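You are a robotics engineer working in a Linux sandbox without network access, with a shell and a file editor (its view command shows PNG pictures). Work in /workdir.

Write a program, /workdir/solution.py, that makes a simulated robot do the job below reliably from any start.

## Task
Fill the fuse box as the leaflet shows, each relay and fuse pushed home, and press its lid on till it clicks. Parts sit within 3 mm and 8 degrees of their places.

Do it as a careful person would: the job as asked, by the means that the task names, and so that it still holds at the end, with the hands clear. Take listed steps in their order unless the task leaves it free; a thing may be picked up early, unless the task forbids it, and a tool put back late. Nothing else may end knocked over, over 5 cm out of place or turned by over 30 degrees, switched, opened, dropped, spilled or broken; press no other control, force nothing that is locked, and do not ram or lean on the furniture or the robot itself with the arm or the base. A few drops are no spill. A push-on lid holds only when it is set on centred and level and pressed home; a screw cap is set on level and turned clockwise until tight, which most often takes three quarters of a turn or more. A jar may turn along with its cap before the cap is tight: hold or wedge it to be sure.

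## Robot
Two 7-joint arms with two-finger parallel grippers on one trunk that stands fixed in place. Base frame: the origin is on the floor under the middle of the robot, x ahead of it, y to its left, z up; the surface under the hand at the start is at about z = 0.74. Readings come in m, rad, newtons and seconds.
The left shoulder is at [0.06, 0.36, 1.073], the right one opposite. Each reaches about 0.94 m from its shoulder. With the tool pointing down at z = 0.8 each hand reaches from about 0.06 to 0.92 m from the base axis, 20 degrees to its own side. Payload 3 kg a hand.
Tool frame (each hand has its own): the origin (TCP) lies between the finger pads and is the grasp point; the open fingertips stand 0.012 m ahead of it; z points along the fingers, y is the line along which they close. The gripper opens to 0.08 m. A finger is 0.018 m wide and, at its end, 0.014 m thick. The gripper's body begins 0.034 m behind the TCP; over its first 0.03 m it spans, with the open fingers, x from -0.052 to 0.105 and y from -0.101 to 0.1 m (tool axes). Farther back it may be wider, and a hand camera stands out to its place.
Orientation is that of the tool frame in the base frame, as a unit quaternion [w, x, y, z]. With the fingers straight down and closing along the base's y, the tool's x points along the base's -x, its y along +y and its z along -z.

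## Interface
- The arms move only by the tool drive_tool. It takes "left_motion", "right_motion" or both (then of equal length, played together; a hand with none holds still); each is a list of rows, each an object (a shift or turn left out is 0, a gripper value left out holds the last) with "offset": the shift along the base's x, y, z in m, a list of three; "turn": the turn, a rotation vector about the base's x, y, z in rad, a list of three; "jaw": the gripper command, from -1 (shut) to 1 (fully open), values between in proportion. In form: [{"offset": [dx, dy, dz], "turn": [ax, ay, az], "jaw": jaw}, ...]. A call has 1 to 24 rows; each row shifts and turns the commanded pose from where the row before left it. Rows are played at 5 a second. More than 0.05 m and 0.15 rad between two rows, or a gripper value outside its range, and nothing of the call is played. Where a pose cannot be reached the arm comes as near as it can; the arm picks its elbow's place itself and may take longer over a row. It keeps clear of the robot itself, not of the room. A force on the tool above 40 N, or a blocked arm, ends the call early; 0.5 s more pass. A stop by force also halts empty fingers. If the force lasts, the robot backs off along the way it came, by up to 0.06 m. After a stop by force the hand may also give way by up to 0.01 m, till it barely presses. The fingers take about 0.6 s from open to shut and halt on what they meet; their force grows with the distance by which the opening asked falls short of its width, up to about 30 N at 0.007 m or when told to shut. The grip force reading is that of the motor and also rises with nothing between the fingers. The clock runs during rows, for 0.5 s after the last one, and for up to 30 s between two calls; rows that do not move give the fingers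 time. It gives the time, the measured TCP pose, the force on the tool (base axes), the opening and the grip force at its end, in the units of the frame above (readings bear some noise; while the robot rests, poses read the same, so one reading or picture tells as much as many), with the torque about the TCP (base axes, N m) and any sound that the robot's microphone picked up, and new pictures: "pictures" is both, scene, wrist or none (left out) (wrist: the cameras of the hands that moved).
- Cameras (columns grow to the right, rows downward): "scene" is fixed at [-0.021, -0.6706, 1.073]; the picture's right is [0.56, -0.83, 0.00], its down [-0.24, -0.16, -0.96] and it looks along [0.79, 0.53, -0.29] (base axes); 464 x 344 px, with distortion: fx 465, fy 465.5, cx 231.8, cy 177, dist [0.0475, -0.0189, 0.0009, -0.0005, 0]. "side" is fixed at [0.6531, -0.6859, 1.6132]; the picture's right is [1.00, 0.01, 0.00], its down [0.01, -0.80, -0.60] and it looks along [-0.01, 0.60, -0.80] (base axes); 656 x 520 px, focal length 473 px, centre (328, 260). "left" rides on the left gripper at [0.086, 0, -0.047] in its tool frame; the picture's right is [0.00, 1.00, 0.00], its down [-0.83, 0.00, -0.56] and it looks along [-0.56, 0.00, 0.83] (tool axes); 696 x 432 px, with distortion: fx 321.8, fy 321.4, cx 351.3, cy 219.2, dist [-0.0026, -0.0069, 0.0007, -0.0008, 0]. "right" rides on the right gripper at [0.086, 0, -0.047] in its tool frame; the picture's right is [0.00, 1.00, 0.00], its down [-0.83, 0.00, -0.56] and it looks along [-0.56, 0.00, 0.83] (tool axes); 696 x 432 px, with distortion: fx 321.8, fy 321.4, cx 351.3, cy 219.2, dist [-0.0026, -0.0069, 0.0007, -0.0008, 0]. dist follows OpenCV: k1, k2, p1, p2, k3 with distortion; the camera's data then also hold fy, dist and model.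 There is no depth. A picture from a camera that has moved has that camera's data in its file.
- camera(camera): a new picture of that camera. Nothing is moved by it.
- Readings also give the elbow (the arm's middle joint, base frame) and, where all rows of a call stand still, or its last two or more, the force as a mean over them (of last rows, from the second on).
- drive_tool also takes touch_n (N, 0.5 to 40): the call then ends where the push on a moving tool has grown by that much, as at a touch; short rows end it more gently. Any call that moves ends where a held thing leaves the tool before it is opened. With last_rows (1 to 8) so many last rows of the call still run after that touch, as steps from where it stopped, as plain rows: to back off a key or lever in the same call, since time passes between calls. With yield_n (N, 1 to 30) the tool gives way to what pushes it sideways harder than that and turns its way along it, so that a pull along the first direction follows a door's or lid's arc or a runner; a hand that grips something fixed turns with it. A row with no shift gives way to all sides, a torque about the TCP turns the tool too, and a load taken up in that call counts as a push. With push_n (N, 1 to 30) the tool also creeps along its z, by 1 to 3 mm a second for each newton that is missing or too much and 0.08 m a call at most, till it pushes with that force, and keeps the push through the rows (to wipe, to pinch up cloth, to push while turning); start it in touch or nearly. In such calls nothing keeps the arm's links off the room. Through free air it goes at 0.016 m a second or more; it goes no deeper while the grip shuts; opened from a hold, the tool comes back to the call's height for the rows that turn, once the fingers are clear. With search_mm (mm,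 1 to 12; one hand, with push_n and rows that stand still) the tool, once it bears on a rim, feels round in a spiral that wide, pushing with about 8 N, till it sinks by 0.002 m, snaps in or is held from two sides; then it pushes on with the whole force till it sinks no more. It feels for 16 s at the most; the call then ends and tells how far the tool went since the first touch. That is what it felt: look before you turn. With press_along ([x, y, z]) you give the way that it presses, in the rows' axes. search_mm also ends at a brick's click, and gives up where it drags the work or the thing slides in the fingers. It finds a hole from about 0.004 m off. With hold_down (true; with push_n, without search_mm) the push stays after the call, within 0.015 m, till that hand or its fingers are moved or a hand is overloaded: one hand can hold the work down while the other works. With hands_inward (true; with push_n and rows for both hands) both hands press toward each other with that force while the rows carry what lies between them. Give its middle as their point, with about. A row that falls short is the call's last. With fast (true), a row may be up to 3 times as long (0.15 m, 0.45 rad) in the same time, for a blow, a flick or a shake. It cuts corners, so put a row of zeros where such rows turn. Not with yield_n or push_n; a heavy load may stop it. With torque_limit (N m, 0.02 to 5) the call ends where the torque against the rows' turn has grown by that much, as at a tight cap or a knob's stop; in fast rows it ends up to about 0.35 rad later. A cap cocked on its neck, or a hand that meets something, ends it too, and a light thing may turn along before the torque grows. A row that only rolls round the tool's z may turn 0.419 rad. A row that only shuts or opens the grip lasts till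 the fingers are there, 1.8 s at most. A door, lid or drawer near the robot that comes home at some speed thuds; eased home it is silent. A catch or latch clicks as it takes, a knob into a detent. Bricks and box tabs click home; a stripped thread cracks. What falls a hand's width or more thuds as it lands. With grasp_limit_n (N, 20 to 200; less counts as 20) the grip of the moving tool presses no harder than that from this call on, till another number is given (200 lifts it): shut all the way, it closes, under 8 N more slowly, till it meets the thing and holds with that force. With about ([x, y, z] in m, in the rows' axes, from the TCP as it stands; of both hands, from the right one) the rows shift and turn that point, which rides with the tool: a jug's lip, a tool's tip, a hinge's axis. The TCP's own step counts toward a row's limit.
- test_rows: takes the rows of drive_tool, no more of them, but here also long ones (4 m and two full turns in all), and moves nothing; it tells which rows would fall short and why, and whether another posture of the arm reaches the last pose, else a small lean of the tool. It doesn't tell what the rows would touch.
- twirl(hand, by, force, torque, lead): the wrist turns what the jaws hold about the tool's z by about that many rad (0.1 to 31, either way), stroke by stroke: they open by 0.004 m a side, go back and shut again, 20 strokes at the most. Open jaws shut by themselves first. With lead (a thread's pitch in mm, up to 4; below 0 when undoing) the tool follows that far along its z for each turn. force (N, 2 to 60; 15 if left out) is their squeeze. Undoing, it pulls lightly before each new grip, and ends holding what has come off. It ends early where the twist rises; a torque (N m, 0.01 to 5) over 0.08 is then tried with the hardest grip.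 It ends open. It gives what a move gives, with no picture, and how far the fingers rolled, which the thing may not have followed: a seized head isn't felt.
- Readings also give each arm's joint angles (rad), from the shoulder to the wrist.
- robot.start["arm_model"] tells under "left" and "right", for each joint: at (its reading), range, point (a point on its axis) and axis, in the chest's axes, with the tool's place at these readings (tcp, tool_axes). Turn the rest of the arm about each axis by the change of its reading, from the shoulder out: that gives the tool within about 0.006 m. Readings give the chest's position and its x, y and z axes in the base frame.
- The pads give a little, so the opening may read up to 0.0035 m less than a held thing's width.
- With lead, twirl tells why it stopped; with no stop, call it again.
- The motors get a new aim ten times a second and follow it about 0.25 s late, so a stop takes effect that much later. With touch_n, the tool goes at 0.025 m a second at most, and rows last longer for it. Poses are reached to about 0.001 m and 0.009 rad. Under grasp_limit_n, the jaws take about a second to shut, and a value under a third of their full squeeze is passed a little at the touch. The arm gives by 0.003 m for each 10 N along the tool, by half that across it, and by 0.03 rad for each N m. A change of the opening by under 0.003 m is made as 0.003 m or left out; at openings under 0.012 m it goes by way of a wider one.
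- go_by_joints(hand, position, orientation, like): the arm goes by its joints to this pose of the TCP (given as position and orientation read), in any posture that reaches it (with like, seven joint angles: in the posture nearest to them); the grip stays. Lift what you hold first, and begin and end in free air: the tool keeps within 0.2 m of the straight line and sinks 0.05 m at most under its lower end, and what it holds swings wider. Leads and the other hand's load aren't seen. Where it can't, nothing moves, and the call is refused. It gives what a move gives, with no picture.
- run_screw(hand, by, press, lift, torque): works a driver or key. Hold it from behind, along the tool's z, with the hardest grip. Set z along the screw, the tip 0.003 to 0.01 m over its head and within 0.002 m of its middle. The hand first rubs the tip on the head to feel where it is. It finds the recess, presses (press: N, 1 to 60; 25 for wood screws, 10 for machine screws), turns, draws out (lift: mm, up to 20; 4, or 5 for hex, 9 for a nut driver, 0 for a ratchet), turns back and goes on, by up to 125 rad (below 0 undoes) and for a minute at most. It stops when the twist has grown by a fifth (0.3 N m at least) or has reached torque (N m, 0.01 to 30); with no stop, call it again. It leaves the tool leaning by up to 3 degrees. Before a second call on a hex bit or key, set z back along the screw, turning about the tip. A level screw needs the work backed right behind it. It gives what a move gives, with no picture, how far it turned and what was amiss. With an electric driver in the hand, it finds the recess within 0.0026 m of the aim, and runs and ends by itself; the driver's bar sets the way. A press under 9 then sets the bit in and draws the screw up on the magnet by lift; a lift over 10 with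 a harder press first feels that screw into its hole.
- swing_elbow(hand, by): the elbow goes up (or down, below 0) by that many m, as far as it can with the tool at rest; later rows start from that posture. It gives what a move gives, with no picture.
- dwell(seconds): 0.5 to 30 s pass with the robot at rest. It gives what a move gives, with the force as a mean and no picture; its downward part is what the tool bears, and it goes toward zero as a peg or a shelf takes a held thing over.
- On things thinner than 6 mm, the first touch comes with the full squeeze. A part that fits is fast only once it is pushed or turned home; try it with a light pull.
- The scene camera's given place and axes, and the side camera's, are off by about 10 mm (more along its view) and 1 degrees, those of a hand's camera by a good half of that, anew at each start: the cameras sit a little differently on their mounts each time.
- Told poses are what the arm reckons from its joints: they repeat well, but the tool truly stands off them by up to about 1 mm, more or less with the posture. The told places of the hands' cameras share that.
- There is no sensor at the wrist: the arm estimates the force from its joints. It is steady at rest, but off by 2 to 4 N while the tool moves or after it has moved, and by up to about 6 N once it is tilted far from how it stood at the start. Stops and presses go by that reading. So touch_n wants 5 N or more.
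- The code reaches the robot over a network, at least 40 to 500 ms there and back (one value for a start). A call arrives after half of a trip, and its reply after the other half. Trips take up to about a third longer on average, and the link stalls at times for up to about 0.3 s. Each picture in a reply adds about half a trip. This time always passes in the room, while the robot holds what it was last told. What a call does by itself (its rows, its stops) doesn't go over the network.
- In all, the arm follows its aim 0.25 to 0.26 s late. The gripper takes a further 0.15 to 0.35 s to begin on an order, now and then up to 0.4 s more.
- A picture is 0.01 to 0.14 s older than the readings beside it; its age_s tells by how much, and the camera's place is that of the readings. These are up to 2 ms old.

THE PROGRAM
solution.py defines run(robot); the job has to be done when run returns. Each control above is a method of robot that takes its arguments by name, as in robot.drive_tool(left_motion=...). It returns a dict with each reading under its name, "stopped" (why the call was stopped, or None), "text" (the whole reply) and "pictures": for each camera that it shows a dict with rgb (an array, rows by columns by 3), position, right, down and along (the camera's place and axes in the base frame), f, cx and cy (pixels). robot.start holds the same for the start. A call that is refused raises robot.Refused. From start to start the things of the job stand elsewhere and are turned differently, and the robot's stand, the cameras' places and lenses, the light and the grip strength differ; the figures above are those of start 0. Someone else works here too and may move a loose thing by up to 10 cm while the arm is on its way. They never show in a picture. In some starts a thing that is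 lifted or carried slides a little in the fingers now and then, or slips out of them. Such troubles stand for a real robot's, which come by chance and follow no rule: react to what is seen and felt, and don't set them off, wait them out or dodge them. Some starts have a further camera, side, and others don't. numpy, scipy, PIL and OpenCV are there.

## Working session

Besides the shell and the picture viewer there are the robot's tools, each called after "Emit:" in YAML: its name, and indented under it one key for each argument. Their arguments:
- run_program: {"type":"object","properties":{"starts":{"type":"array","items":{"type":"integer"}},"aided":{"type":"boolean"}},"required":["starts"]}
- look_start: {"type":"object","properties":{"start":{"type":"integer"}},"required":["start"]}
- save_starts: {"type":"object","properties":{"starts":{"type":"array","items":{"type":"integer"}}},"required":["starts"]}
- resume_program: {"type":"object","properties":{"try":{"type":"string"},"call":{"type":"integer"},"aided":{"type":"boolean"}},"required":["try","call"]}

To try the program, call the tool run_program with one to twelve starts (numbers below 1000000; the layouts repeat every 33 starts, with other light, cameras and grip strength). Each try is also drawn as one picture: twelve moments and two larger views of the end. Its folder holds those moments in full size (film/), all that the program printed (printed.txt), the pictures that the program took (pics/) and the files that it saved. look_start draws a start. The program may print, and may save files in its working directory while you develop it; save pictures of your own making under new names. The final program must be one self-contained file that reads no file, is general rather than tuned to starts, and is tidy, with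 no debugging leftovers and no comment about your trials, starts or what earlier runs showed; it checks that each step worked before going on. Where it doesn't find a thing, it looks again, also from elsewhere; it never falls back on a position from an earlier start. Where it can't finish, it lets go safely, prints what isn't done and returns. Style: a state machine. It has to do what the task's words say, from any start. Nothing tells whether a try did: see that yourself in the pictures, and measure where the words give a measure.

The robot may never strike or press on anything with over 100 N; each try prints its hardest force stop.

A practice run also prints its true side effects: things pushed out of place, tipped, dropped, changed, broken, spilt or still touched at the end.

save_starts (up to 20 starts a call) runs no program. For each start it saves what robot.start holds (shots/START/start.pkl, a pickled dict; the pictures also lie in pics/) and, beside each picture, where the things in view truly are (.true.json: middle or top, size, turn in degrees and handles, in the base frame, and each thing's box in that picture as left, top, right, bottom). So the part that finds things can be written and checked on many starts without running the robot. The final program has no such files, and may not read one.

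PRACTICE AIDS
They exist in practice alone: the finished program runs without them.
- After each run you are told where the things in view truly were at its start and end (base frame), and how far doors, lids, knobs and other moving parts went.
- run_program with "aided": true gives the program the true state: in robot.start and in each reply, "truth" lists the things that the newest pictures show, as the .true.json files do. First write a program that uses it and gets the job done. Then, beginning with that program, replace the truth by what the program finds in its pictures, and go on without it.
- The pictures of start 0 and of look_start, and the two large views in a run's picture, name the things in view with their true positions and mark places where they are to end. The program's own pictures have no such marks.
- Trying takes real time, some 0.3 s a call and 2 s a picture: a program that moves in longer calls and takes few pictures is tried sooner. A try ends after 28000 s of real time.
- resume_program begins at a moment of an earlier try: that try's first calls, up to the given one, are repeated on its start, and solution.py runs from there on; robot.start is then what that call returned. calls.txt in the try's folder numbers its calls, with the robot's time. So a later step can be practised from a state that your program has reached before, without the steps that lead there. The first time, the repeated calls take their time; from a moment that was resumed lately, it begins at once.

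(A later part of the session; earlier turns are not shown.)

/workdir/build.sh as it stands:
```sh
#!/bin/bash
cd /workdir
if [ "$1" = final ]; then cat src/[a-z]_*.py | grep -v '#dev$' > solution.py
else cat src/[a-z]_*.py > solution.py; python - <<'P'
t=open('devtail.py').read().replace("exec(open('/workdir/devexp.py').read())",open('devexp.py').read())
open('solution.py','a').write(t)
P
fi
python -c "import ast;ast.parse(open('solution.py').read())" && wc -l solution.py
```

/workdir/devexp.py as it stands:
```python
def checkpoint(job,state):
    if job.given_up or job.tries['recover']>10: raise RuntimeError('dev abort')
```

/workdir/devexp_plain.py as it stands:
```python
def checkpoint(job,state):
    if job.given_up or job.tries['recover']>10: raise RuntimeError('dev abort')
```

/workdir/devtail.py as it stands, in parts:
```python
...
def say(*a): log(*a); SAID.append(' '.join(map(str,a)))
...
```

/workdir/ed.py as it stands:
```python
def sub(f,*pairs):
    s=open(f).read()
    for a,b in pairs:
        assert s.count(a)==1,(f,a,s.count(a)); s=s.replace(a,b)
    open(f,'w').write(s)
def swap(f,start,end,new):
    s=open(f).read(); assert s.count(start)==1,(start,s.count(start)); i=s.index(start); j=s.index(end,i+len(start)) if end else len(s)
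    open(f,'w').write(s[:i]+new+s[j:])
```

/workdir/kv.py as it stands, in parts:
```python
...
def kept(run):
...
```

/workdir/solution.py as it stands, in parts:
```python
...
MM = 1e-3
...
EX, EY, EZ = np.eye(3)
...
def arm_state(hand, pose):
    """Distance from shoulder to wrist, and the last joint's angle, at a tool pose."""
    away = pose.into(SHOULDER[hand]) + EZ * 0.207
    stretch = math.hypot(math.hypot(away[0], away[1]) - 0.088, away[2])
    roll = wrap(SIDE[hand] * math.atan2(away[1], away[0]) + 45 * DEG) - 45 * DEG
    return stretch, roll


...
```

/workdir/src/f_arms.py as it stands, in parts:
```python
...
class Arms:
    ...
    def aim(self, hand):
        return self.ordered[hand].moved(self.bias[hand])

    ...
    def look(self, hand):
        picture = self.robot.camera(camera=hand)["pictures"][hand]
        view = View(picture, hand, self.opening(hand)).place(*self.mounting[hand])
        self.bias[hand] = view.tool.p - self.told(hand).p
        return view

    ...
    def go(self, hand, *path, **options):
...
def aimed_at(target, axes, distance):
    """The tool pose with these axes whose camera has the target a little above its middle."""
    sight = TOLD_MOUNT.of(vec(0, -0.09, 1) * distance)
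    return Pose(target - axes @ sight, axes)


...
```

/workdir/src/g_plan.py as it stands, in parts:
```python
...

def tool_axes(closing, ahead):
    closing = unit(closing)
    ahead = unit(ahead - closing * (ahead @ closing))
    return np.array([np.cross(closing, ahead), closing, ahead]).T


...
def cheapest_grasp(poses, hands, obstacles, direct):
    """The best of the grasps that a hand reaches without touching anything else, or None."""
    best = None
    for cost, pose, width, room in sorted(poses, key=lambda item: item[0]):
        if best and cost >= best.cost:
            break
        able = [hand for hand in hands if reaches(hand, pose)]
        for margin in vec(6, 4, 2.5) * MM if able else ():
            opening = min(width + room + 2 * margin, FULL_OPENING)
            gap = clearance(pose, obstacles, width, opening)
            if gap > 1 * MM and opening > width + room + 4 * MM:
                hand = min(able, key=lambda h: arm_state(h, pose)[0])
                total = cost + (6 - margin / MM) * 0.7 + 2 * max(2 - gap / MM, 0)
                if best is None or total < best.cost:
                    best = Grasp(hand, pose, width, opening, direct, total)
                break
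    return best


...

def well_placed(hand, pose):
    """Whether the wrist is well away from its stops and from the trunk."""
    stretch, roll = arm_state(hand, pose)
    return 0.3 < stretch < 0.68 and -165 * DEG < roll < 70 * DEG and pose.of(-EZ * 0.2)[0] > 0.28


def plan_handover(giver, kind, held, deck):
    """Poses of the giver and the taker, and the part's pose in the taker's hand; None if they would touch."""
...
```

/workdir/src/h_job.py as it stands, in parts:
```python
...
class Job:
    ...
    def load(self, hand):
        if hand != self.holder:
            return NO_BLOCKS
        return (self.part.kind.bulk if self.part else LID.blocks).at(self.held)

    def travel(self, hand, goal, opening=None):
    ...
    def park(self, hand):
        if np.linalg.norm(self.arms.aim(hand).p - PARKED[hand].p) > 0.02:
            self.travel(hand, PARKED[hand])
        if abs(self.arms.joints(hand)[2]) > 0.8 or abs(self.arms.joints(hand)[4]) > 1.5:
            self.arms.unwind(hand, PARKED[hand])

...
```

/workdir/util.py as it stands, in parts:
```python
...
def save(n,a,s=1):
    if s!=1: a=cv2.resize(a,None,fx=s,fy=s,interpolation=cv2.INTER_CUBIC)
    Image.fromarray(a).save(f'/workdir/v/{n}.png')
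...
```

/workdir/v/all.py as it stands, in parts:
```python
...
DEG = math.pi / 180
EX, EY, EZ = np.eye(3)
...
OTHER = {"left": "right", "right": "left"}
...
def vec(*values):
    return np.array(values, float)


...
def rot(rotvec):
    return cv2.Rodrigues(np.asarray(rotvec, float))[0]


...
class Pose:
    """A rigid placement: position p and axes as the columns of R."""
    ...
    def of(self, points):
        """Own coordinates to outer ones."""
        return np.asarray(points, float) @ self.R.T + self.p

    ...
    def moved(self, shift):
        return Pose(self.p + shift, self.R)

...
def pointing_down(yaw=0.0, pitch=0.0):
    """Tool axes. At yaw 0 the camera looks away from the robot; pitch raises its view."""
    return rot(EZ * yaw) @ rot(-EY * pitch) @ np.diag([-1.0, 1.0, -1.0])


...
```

```bash
cd /workdir && python - <<'P'
from PIL import Image
import glob
fs=sorted(glob.glob('runs/029_start130/pics/*.png'),key=lambda f:int(f.split('/')[-1].split('_')[0]))
print(len(fs))
import pickle
sys_path=None
K=[]
with open('runs/029_start130/kept.pkl','rb') as f:
    while True:
        try: K.append(pickle.load(f))
        except EOFError: break
print([(k['tag'],k['call'],k['kind'] and k['kind'][:3]) for k in K if k['tag']=='offer'])
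ims=[Image.fromarray(k['view']['rgb']) for k in K if k['tag']=='offer'][:4]
W,H=ims[0].size
out=Image.new('RGB',(4*400,400))
for i,im in enumerate(ims): out.paste(im.crop((250,110,450,310)).resize((400,400),Image.LANCZOS),(i*400,0))
out.save('v/a.png')
P
```

```text
155
[('offer', 75, 'squ'), ('offer', 128, 'squ'), ('offer', 196, 'squ'), ('offer', 245, 'squ'), ('offer', 275, 'nar'), ('offer', 326, 'nar'), ('offer', 376, 'nar'), ('offer', 407, 'car'), ('offer', 438, 'car'), ('offer', 490, 'car'), ('offer', 540, 'car'), ('offer', 574, 'car'), ('offer', 626, 'max'), ('offer', 677, 'max'), ('offer', 706, 'max'), ('offer', 735, 'max'), ('offer', 785, 'max'), ('offer', 835, 'max')]
```

View /workdir/v/a.png

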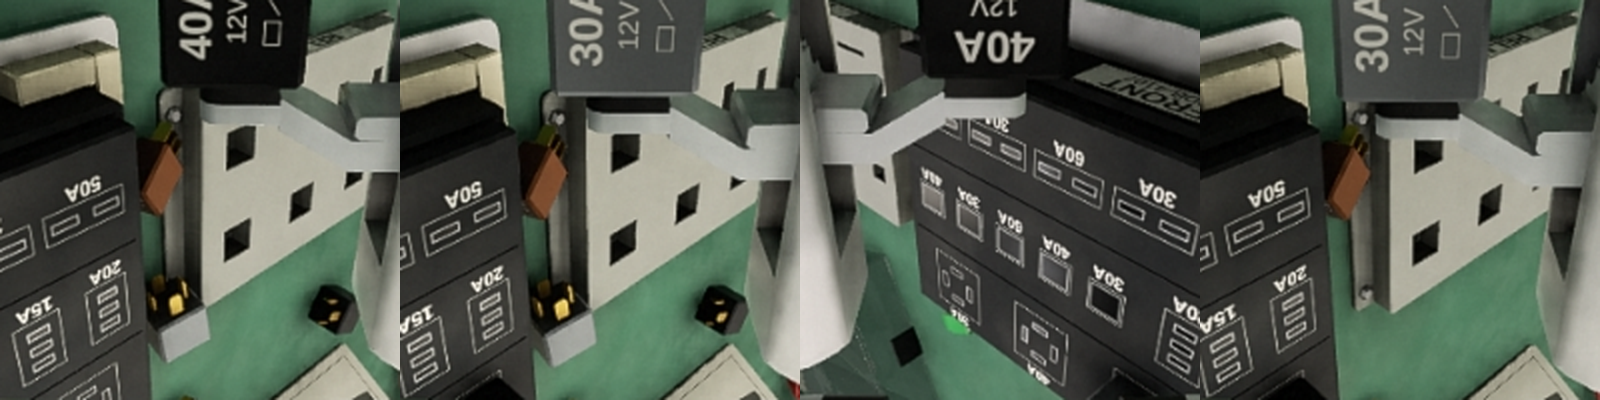

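```bash
cd /workdir && ls start0/pics v | head -80; ls shots | head -50; python - <<'P'
import json,glob
f=sorted(glob.glob('shots/0/pics/*.true.json'))
print(f)
d=json.load(open(f[0]))
print(str(d)[:1500])
P
```

```text
start0/pics:
000_left.json
000_left.png
000_right.json
000_right.png
000_scene.json
000_scene.png
000_side.json
000_side.png

v:
a.png
all.py
b.png
g0.png
g1.png
g2.png
r0.png
s0.png
sd0.png
sd1.png
sd2.png
0
1
10
11
12
13
14
15
16
17
18
19
2
20
21
22
23
24
25
26
27
28
29
3
30
31
32
4
5
6
7
8
9
['shots/0/pics/000_left.true.json', 'shots/0/pics/000_right.true.json', 'shots/0/pics/000_scene.true.json', 'shots/0/pics/000_side.true.json']
{'time_s': 0.0, 'things': [{'name': 'square relay', 'centre': [0.673, 0.345, 0.754], 'size': [0.028, 0.028, 0.037], 'yaw': -75.0, 'tilt': 90, 'foot_top_z': [0.74, 0.768], 'box': [483, 209, 519, 241]}, {'name': 'square relay', 'centre': [0.764, -0.128, 0.754], 'size': [0.028, 0.028, 0.037], 'yaw': -171.0, 'tilt': 90, 'foot_top_z': [0.74, 0.768], 'box': [151, 263, 184, 293]}, {'name': 'square relay', 'centre': [0.738, 0.312, 0.754], 'size': [0.028, 0.028, 0.037], 'yaw': 67.0, 'tilt': 90, 'foot_top_z': [0.74, 0.768], 'box': [448, 247, 481, 277]}, {'name': 'square relay', 'centre': [0.785, 0.008, 0.754], 'size': [0.028, 0.028, 0.037], 'yaw': -113.0, 'tilt': 90, 'foot_top_z': [0.74, 0.768], 'box': [246, 273, 276, 302]}, {'name': 'narrow relay', 'centre': [0.786, 0.143, 0.748], 'size': [0.023, 0.016, 0.037], 'yaw': -112.0, 'tilt': 90, 'foot_top_z': [0.74, 0.755], 'box': [340, 272, 360, 294]}, {'name': 'narrow relay', 'centre': [0.492, -0.003, 0.748], 'size': [0.023, 0.016, 0.037], 'yaw': 152.0, 'tilt': 90, 'foot_top_z': [0.74, 0.755], 'box': [188, 63, 230, 100]}, {'name': 'narrow relay', 'centre': [0.696, 0.102, 0.752], 'size':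 [0.023, 0.016, 0.037], 'yaw': -165.0, 'tilt': 89, 'foot_top_z': [0.743, 0.76], 'box': [305, 228, 335, 249]}, {'name': 'cartridge fuse', 'centre': [0.438, -0.225, 0.746], 'size': [0.012, 0.014, 0.027], 'yaw': -131.0, 'tilt': 90, 'foot_top_z': [0.74, 0.752]}, {'name': 'cartridge fuse', 'centre': [0.503, -0.127, 0.746], 'size': [0.012, 0.014, 0.027], 'yaw': 102
```

```bash
cd /workdir && python - <<'P'
import json,glob,pickle
import numpy as np
from PIL import Image
d=json.load(open('shots/0/pics/000_side.true.json'))
print(d.keys(), set(k for t in d['things'] for k in t))
# find pictures with the most pale pixels (leaflet)
best=[]
for f in glob.glob('runs/029_start1[23]*/pics/*.png'):
    n=int(f.split('/')[-1].split('_')[0])
    if n>48: continue
    a=np.asarray(Image.open(f).convert('RGB').resize((174,108))).astype(int)
    pale=((a.min(2)>150)&(a.max(2)-a.min(2)<25))[:70].mean()
    best.append((pale,f))
best.sort(reverse=True)
print(best[:6])
ims=[Image.open(f) for _,f in best[:1]]
ims[0].resize((1392,864),Image.LANCZOS).save('v/a.png')
P
```

```text
dict_keys(['time_s', 'things']) {'yaw', 'name', 'tilt', 'box', 'size', 'foot_top_z', 'centre'}
[(np.float64(0.41362889983579637), 'runs/029_start125/pics/000_side.png'), (np.float64(0.3314449917898194), 'runs/029_start133/pics/000_side.png'), (np.float64(0.3218390804597701), 'runs/029_start131/pics/000_scene.png'), (np.float64(0.295320197044335), 'runs/029_start124/pics/000_side.png'), (np.float64(0.2702791461412151), 'runs/029_start131/pics/000_side.png'), (np.float64(0.2687192118226601), 'runs/029_start132/pics/000_scene.png')]
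```

View /workdir/v/a.png

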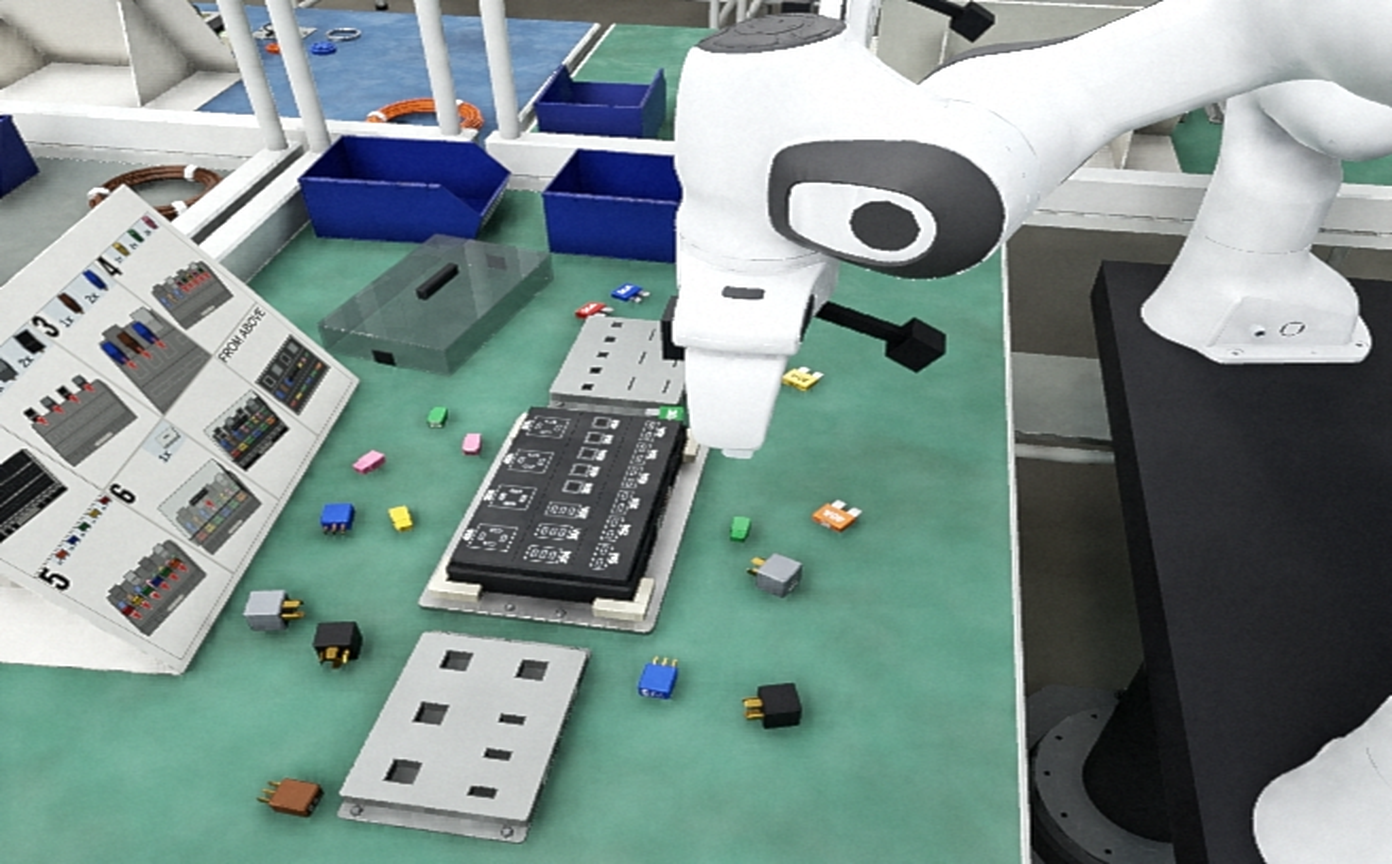

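```bash
cd /workdir && ls runs | head -40 | tr '\n' ' '; python - <<'P'
import glob
import numpy as np
from PIL import Image
best=[]
for f in glob.glob('runs/00[0-6]*/pics/*t.png')+glob.glob('runs/00[0-6]*/*.png'):
    if 'film' in f: continue
    a=np.asarray(Image.open(f).convert('RGB').resize((174,108))).astype(int)
    pale=((a.min(2)>130)&(a.max(2)-a.min(2)<25)).mean()
    best.append((round(pale,2),f))
best.sort(reverse=True)
print(len(best),best[:12])
P
```

```text
003_start0 004_start0 005_start0 005_start1 005_start2 005_start3 006_start0 007_start0 007_start6 008_start1 008_start10 008_start11 008_start12 008_start13 008_start2 008_start3 008_start4 008_start5 008_start7 008_start8 008_start9 009_start14 009_start15 009_start16 009_start17 009_start18 009_start19 009_start20 009_start21 009_start22 009_start23 009_start24 009_start25 010_start26 010_start27 010_start28 010_start29 010_start30 010_start31 010_start32 184 [(np.float64(0.43), 'runs/003_start0/pics/008_left.png'), (np.float64(0.41), 'runs/003_start0/pics/011_left.png'), (np.float64(0.4), 'runs/003_start0/pics/013_left.png'), (np.float64(0.4), 'runs/003_start0/pics/006_left.png'), (np.float64(0.4), 'runs/003_start0/pics/003_left.png'), (np.float64(0.33), 'runs/004_start0/pics/006_right.png'), (np.float64(0.33), 'runs/003_start0/pics/027_right.png'), (np.float64(0.32), 'runs/006_start0/pics/174_left.png'), (np.float64(0.32), 'runs/006_start0/pics/072_left.png'), (np.float64(0.32), 'runs/004_start0/pics/052_left.png'), (np.float64(0.32), 'runs/004_start0/pics/033_left.png'), (np.float64(0.32), 'runs/004_start0/pics/012_right.png')]
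```

```bash
cd /workdir && cat > devexp_leaf.py <<'P'
def checkpoint(job,state):
    if state.name=='CHOOSE':
        s=job.scene; L=s.leaflet@Pose(R=rot(EY*21*DEG))
        for hand,y,z in (('right',-0.16,0.07),('right',-0.055,0.07),('left',0.055,0.2),('right',-0.055,0.2)):
            t=L.of(vec(0,y,z))
            pose=aimed_at(t,pointing_down(s.leaflet.yaw,75*DEG),0.17)
            job.park(OTHER[hand])
            try: job.travel(hand,pose.moved(vec(-0.08,0,0.06)),0.08); job.arms.go(hand,pose)
            except Interrupted as e: say('int',e)
            v=job.arms.look(hand); say(NCALL[0])
            cv2.imwrite('leaf_%d.png'%NCALL[0],v.rgb[...,::-1])
            job.arms.go(hand,job.arms.aim(hand).moved(vec(-0.08,0,0.06)))
        raise RuntimeError('end')
P
cp devexp_leaf.py devexp.py && ./build.sh
```

```text
2296 solution.py
```

Emit:
run_program:
  starts: [0]
  aided: true

```text
start 0: the program ran to its end; ended at 126 s after 55 calls; force stops 2, the hardest at 45 N; side effects: none; picture: runs/030_start0/film.png
truly, at the start (base frame, m): square relay middle [0.673, 0.345, 0.754], turned -75.0 degrees; square relay middle [0.764, -0.128, 0.754], turned -171.0 degrees; square relay middle [0.738, 0.312, 0.754], turned 67.0 degrees; square relay middle [0.785, 0.008, 0.754], turned -113.0 degrees; narrow relay middle [0.786, 0.143, 0.748], turned -112.0 degrees; narrow relay middle [0.492, -0.003, 0.748], turned 152.0 degrees; narrow relay middle [0.696, 0.102, 0.752], turned -165.0 degrees; cartridge fuse middle [0.438, -0.225, 0.746], turned -131.0 degrees; cartridge fuse middle [0.503, -0.127, 0.746], turned 102.0 degrees; cartridge fuse middle [0.507, -0.22, 0.746], turned 65.0 degrees; cartridge fuse middle [0.755, -0.386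, 0.746], turned -73.0 degrees; cartridge fuse middle [0.547, -0.311, 0.746], turned -68.0 degrees; maxi fuse middle [0.731, -0.467, 0.744], turned -91.0 degrees; maxi fuse middle [0.781, -0.201, 0.744], turned -99.0 degrees; maxi fuse middle [0.624, -0.206, 0.747], turned 90.0 degrees; maxi fuse middle [0.658, -0.46, 0.744], turned 88.0 degrees
truly, at the end (base frame, m): square relay middle [0.673, 0.345, 0.754], turned -75.0 degrees; square relay middle [0.764, -0.128, 0.754], turned -171.0 degrees; square relay middle [0.738, 0.312, 0.754], turned 67.0 degrees; square relay middle [0.785, 0.008, 0.754], turned -113.0 degrees; narrow relay middle [0.786, 0.143, 0.748], turned -112.0 degrees; narrow relay middle [0.492, -0.003, 0.748], turned 152.0 degrees; narrow relay middle [0.696, 0.102, 0.752], turned -165.0 degrees; cartridge fuse middle [0.438, -0.225, 0.746], turned -131.0 degrees; cartridge fuse middle [0.503, -0.127, 0.746], turned 102.0 degrees; cartridge fuse middle [0.507, -0.22, 0.746], turned 65.0 degrees; cartridge fuse middle [0.755, -0.386, 0.746], turned -73.0 degrees; cartridge fuse middle [0.547, -0.311, 0.746], turned -68.0 degrees; maxi fuse middle [0.731, -0.467, 0.744], turned -91.0 degrees; maxi fuse middle [0.781, -0.201, 0.744], turned -99.0 degrees; maxi fuse middle [0.624, -0.206, 0.747], turned 90.0 degrees; maxi fuse middle [0.658, -0.46, 0.744], turned 88.0 degrees
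seated 0 snaps 0 clock 125.3 real 133 int stopped in row 3 (right hand): the force on the tool passed its limit at 45 N (the readings are from after the stop); the commanded pose is now the measured one; 49; int stopped in row 3 (right hand): the force on the tool passed its limit at 40 N (the readings are from after the stop); the commanded pose is now the measured one; 53; Traceback (most recent call last):
  File "solution.py", line 2294, in run
    try: job.run()
         ~~~~~~~^^
  File "solution.py", line 1670, in run
    checkpoint(self, state)  #dev
    ~~~~~~~~~~^^^^^^^^^^^^^
  File "solution.py", line 2284, in checkpoint
    job.park(OTHER[hand])
    ~~~~~~~~^^^^^^^^^^^^^
  File "solution.py", line 1708, in park
    self.travel(hand, PARKED[hand])
    ~~~~~~~~~~~^^^^^^^^^^^^^^^^^^^^
  File "solution.py", line 1702, in travel
    self.arms.go(hand, *route, opening=opening)
    ~~~~~~~~~~~~^^^^^^^^^^^^^^^^^^^^^^^^^^^^^^^
  File "solution.py", line 1191, in go
    raise FellShort
<run_path>.FellShort
```

```bash
cd /workdir && cp devexp_plain.py devexp.py && ./build.sh && ls runs/030_start0 && python - <<'P'
from PIL import Image
import glob
fs=sorted(glob.glob('runs/030_start0/leaf_*.png'))
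out=Image.new('RGB',(1392,864*len(fs)))
for i,f in enumerate(fs): out.paste(Image.open(f).resize((1392,864),Image.LANCZOS),(0,864*i))
out.save('v/a.png')
P
```

```text
2285 solution.py
calls.txt
film
film.png
leaf_49.png
leaf_53.png
log.txt
pics
printed.txt
solution.py
```

View /workdir/v/a.png

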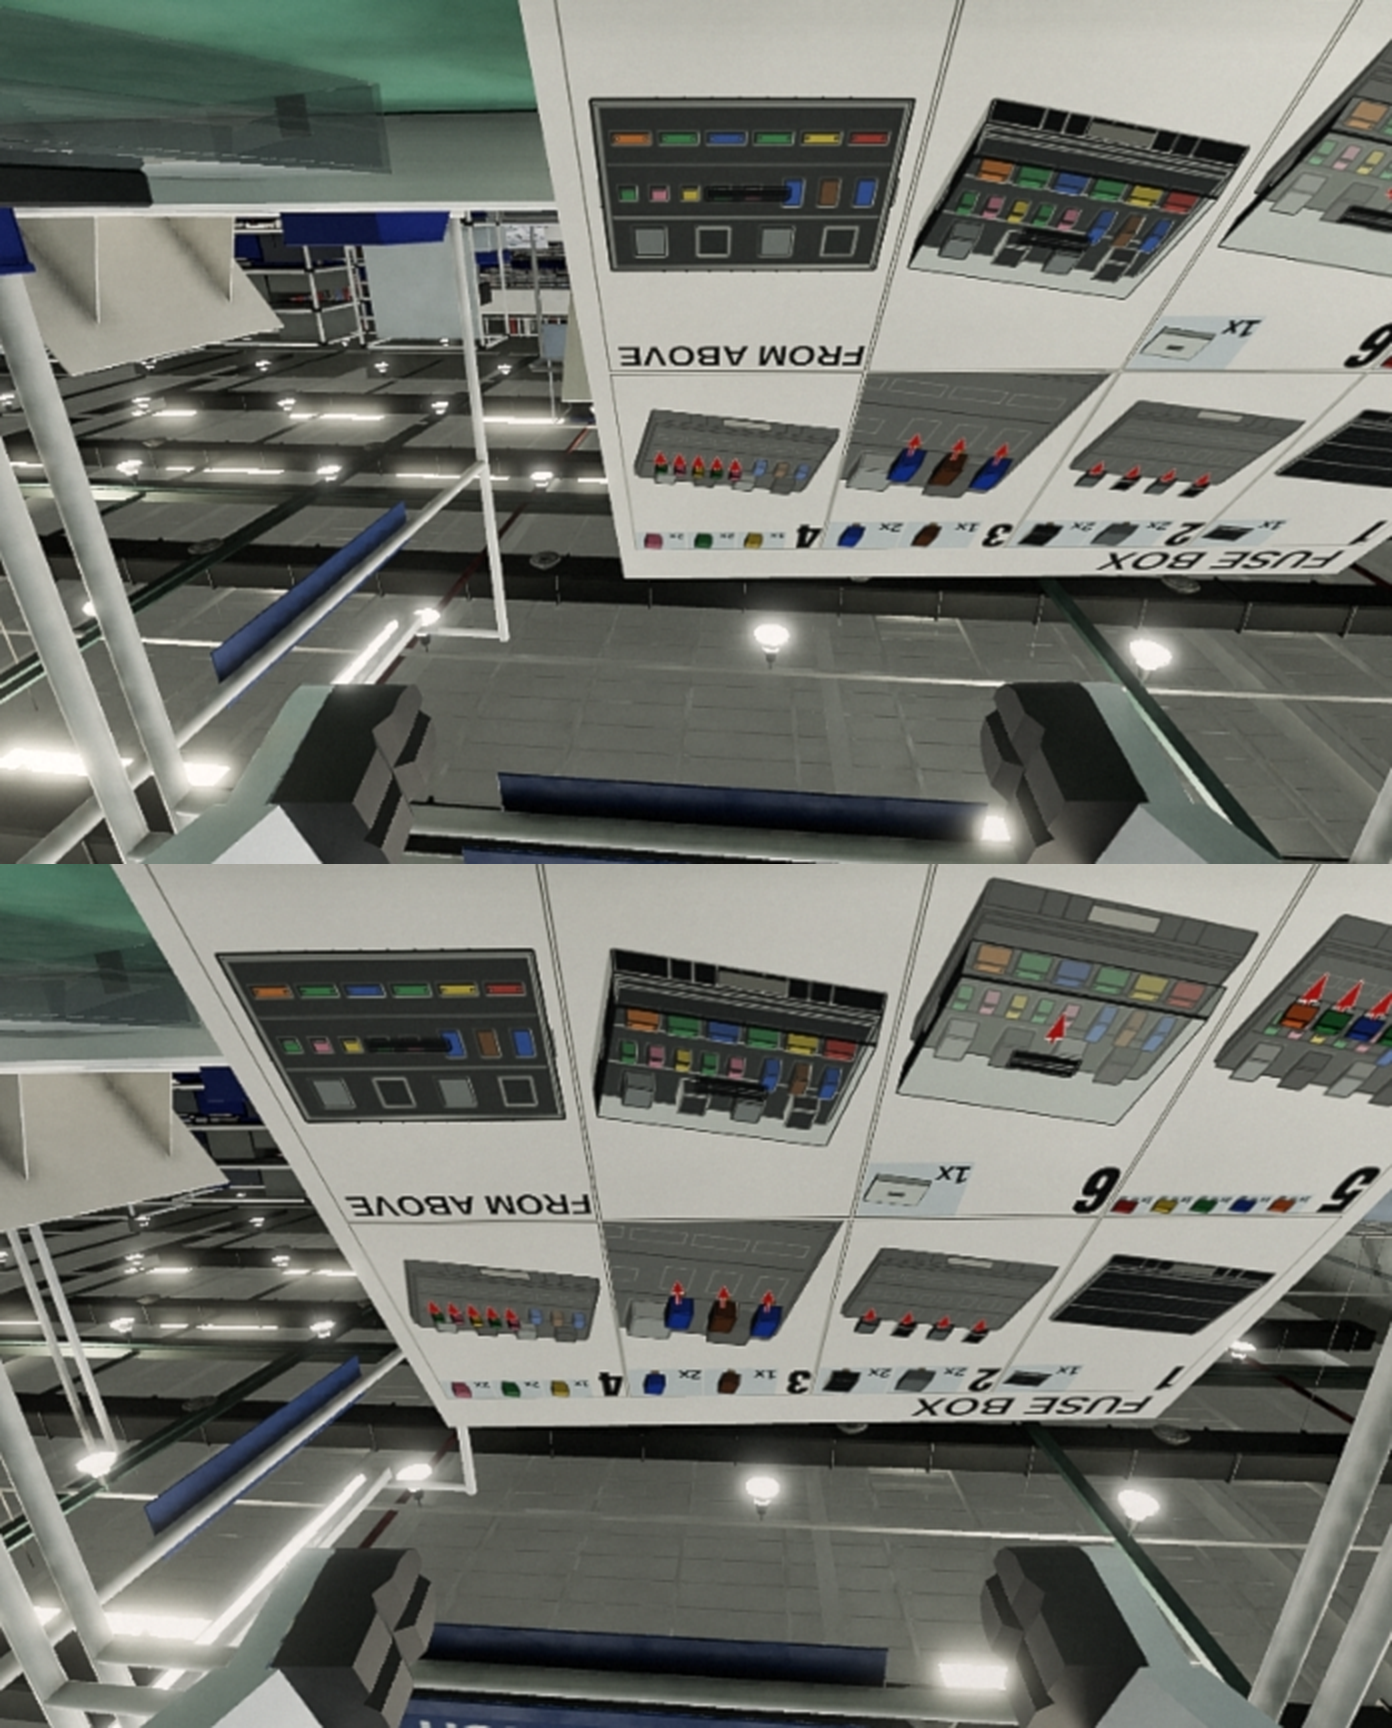

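```bash
cd /workdir && rm -rf src_bak29 && cp -r src src_bak29 && python - <<'P'
from ed import *
sub('src/g_plan.py',("""                total = cost + (6 - margin / MM) * 0.7 + 2 * max(2 - gap / MM, 0)
""","""                total = cost + (6 - margin / MM) * 0.7 + 2 * max(2 - gap / MM, 0) + 0.5 * (not well_placed(hand, pose))
"""),
('''def well_placed(hand, pose):
    """Whether the wrist is well away from its stops and from the trunk."""
    stretch, roll = arm_state(hand, pose)
    return 0.3 < stretch < 0.68 and -165 * DEG < roll < 70 * DEG and pose.of(-EZ * 0.2)[0] > 0.28


''',''),
('''def tool_axes(closing, ahead):''','''def well_placed(hand, pose):
    """Whether the wrist is well away from its stops and from the trunk."""
    stretch, roll = arm_state(hand, pose)
    return 0.3 < stretch < 0.68 and -165 * DEG < roll < 70 * DEG and pose.of(-EZ * 0.2)[0] > 0.28


def tool_axes(closing, ahead):'''))
P
diff -r src src_bak29; ./build.sh final && python flakes.py; awk 'length>120{print FILENAME": "FNR": "length}' solution.py; grep -nE '#dev|\blog\(|\bsay\(|\bkeep\(|dev_|NCALL|traceback|sys\.|open\(' solution.py; grep -n 'print' solution.py; grep -n '#' solution.py | grep -v -- '-----' | cut -c1-140
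```

```text
diff -r src/g_plan.py src_bak29/g_plan.py
74,79d73
< def well_placed(hand, pose):
<     """Whether the wrist is well away from its stops and from the trunk."""
<     stretch, roll = arm_state(hand, pose)
<     return 0.3 < stretch < 0.68 and -165 * DEG < roll < 70 * DEG and pose.of(-EZ * 0.2)[0] > 0.28
< 
< 
139c133
<                 total = cost + (6 - margin / MM) * 0.7 + 2 * max(2 - gap / MM, 0) + 0.5 * (not well_placed(hand, pose))
---
>                 total = cost + (6 - margin / MM) * 0.7 + 2 * max(2 - gap / MM, 0)
213a208,213
> 
> 
> def well_placed(hand, pose):
>     """Whether the wrist is well away from its stops and from the trunk."""
>     stretch, roll = arm_state(hand, pose)
>     return 0.3 < stretch < 0.68 and -165 * DEG < roll < 70 * DEG and pose.of(-EZ * 0.2)[0] > 0.28
2193 solution.py
unused local name /Blocks/join/genexpr
unused param pose /Kind/equals
unused param shape /align
unused param colours /align
unused local reach /align
unused local points /housing_shade
unused param kind /as_felt
unused param opening /as_felt
unused local level_topped /candidates
unused local borne /candidates
unused local stances /candidates
unused local part /lacking
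unused param xs /find_parts
unused param ys /find_parts
unused local any_stance /find_parts
unused param step /Arms/follow
unused local first /Arms/follow
unused local place /givers_for
unused local shift /plan_drag
unused param motion /plan_part_drag/lambda
unused local pitch /Job/find_box
unused local yaw /Job/find_box
unused local planner /Job/plan
unused local grasp /Job/plan
unused globals ['Socket', 'run']
473:        lines = cv2.morphologyEx(np.log(sample(view.grey, pixels) + 20), cv2.MORPH_TOPHAT, np.ones((5, 5)))
5:cameras, which are first calibrated on the socket outlines printed on the box.
447:    """Points on the printed socket outlines, and the lines' directions there."""
752:    """Where on a vote map a footprint has most votes inside it and fewest round it: (score, pose)."""
955:    """A square relay hardly stands out from the deck, but it gives itself away by hiding the printed outlines."""
1018:    footprint = LID.blocks[:1].at(Pose(-EZ * 20 * MM))
1019:    score, pose = best_placement(votes["smoke"] - votes["mat"], grid, footprint, footprint.grown(25 * MM),
1670:        print("Not done: " + "; ".join(undone) if undone else "All parts are pushed home and the lid is on.")
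265:# Hue, its tolerance, and the saturation and brightness from which on a colour counts.
320:    body: tuple        # size of the housing in mm
321:    contacts: tuple    # (x, y, size x, size y) of each blade or plug in mm
323:    metal: str         # colour of the contacts; empty for a plug of the housing's colour
324:    outline: tuple     # size of the white outline round its socket in mm
325:    giver_mm: float    # place along z of the fingers that pick it up
326:    taker_mm: float    # place along z of the fingers that take it over
327:    stances: tuple     # the ways it mostly lies
393:# Steps 2 to 5 of the leaflet, each from left to right, in the frame of the box's deck.
410:# The bench, in a frame that lies on the mat under the middle of the box.
421:# The leaflet from the middle of its lower edge, and the lid from the middle of its rim.
429:# The camera as the data sheet places it in the tool frame.
775:    views: list = field(default_factory=list)   # pictures that show it where it lies now
776:    awkward: bool = False                       # whether it has to be moved before the box fills up
1319:    pose: Pose       # of the tool
1320:    width: float     # of the thing between the fingers
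1321:    opening: float   # of the fingers on their way in
1322:    direct: bool     # whether the other hand can take the part over from it
1324:    end: Pose = None  # of the tool, once a thing is dragged clear or the lid is on
1628:EMPTY = 5 * MM          # fingers that shut to less than this hold nothing
1629:PLAIN_GRASP = 8         # the cost up to which a grasp is preferred to dragging the part clear
1631:WORK_AREA = (0.63, 0, 0.79), (0.15, 0.25)       # where the box is looked for: middle, and reach along x and y
1632:WHOLE_BENCH = (-0.35, 0.44), (-0.6, 0.6)        # x and y from the middle of the box
1646:        self.socket = self.part = self.grasp = None     # the work in hand; no part means the lid
1647:        self.holder = self.held = None                  # which hand holds it, and its pose in that hand
1650:        self.in_doubt = False                           # whether something may lie where it is not known to
1672:    # Moving about
1728:    # Looking about
1858:    # The parts
2075:    # The lid
2144:    # When a move was cut short, and at the end
```

```bash
cd /workdir && python - <<'P'
L=open('solution.py').read().split('\n')
for i in range(2,len(L)):
    if L[i].startswith(' ') and L[i-1]=='' and L[i-2]=='': print('double blank',i+1)
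    if L[i].endswith(' '): print('trail',i+1)
    if L[i].startswith('    def ') and L[i-1]!='' and not L[i-1].strip().startswith(('@','class','"""')): print('no blank',i+1,L[i])
P
sed -n 205,226p solution.py; python -m pyflakes solution.py 2>&1 | head; python -c "
import solution; print(solution.run)"; cp solution.py solution_final_a.py; md5sum solution.py
```

```text
        return (self.rgb * gain).astype(np.float32)

    def project(self, points, pose=None):
        q = (pose or self.pose).into(points)
        depth = np.maximum(q[..., 2], 1e-3)
        x, y = np.clip(q[..., 0] / depth, -2, 2), np.clip(q[..., 1] / depth, -2, 2)
        k1, k2, p1, p2, k3 = self.dist
        r = np.minimum(x * x + y * y, 2.5)
        gain = 1 + r * (k1 + r * (k2 + r * k3))
        bent = np.stack([x * gain + 2 * p1 * x * y + p2 * (r + 2 * x * x),
                         y * gain + p1 * (r + 2 * y * y) + 2 * p2 * x * y], -1)
        return bent * self.focal + self.centre

    def inside(self, pixels, margin=2):
        return np.all((pixels >= margin) & (pixels <= self.size - 1 - margin), -1)

    def scale_at(self, point):
        """Pixels per metre at a point."""
        return self.focal[0] / max(self.pose.into(point)[2], 0.02)


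def sample(image, pixels):
python3.13: No module named pyflakes
<function run at 0x7facdeba8ea0>
af832cfbd9b21ff67784903eb3ecab43  solution.py
```

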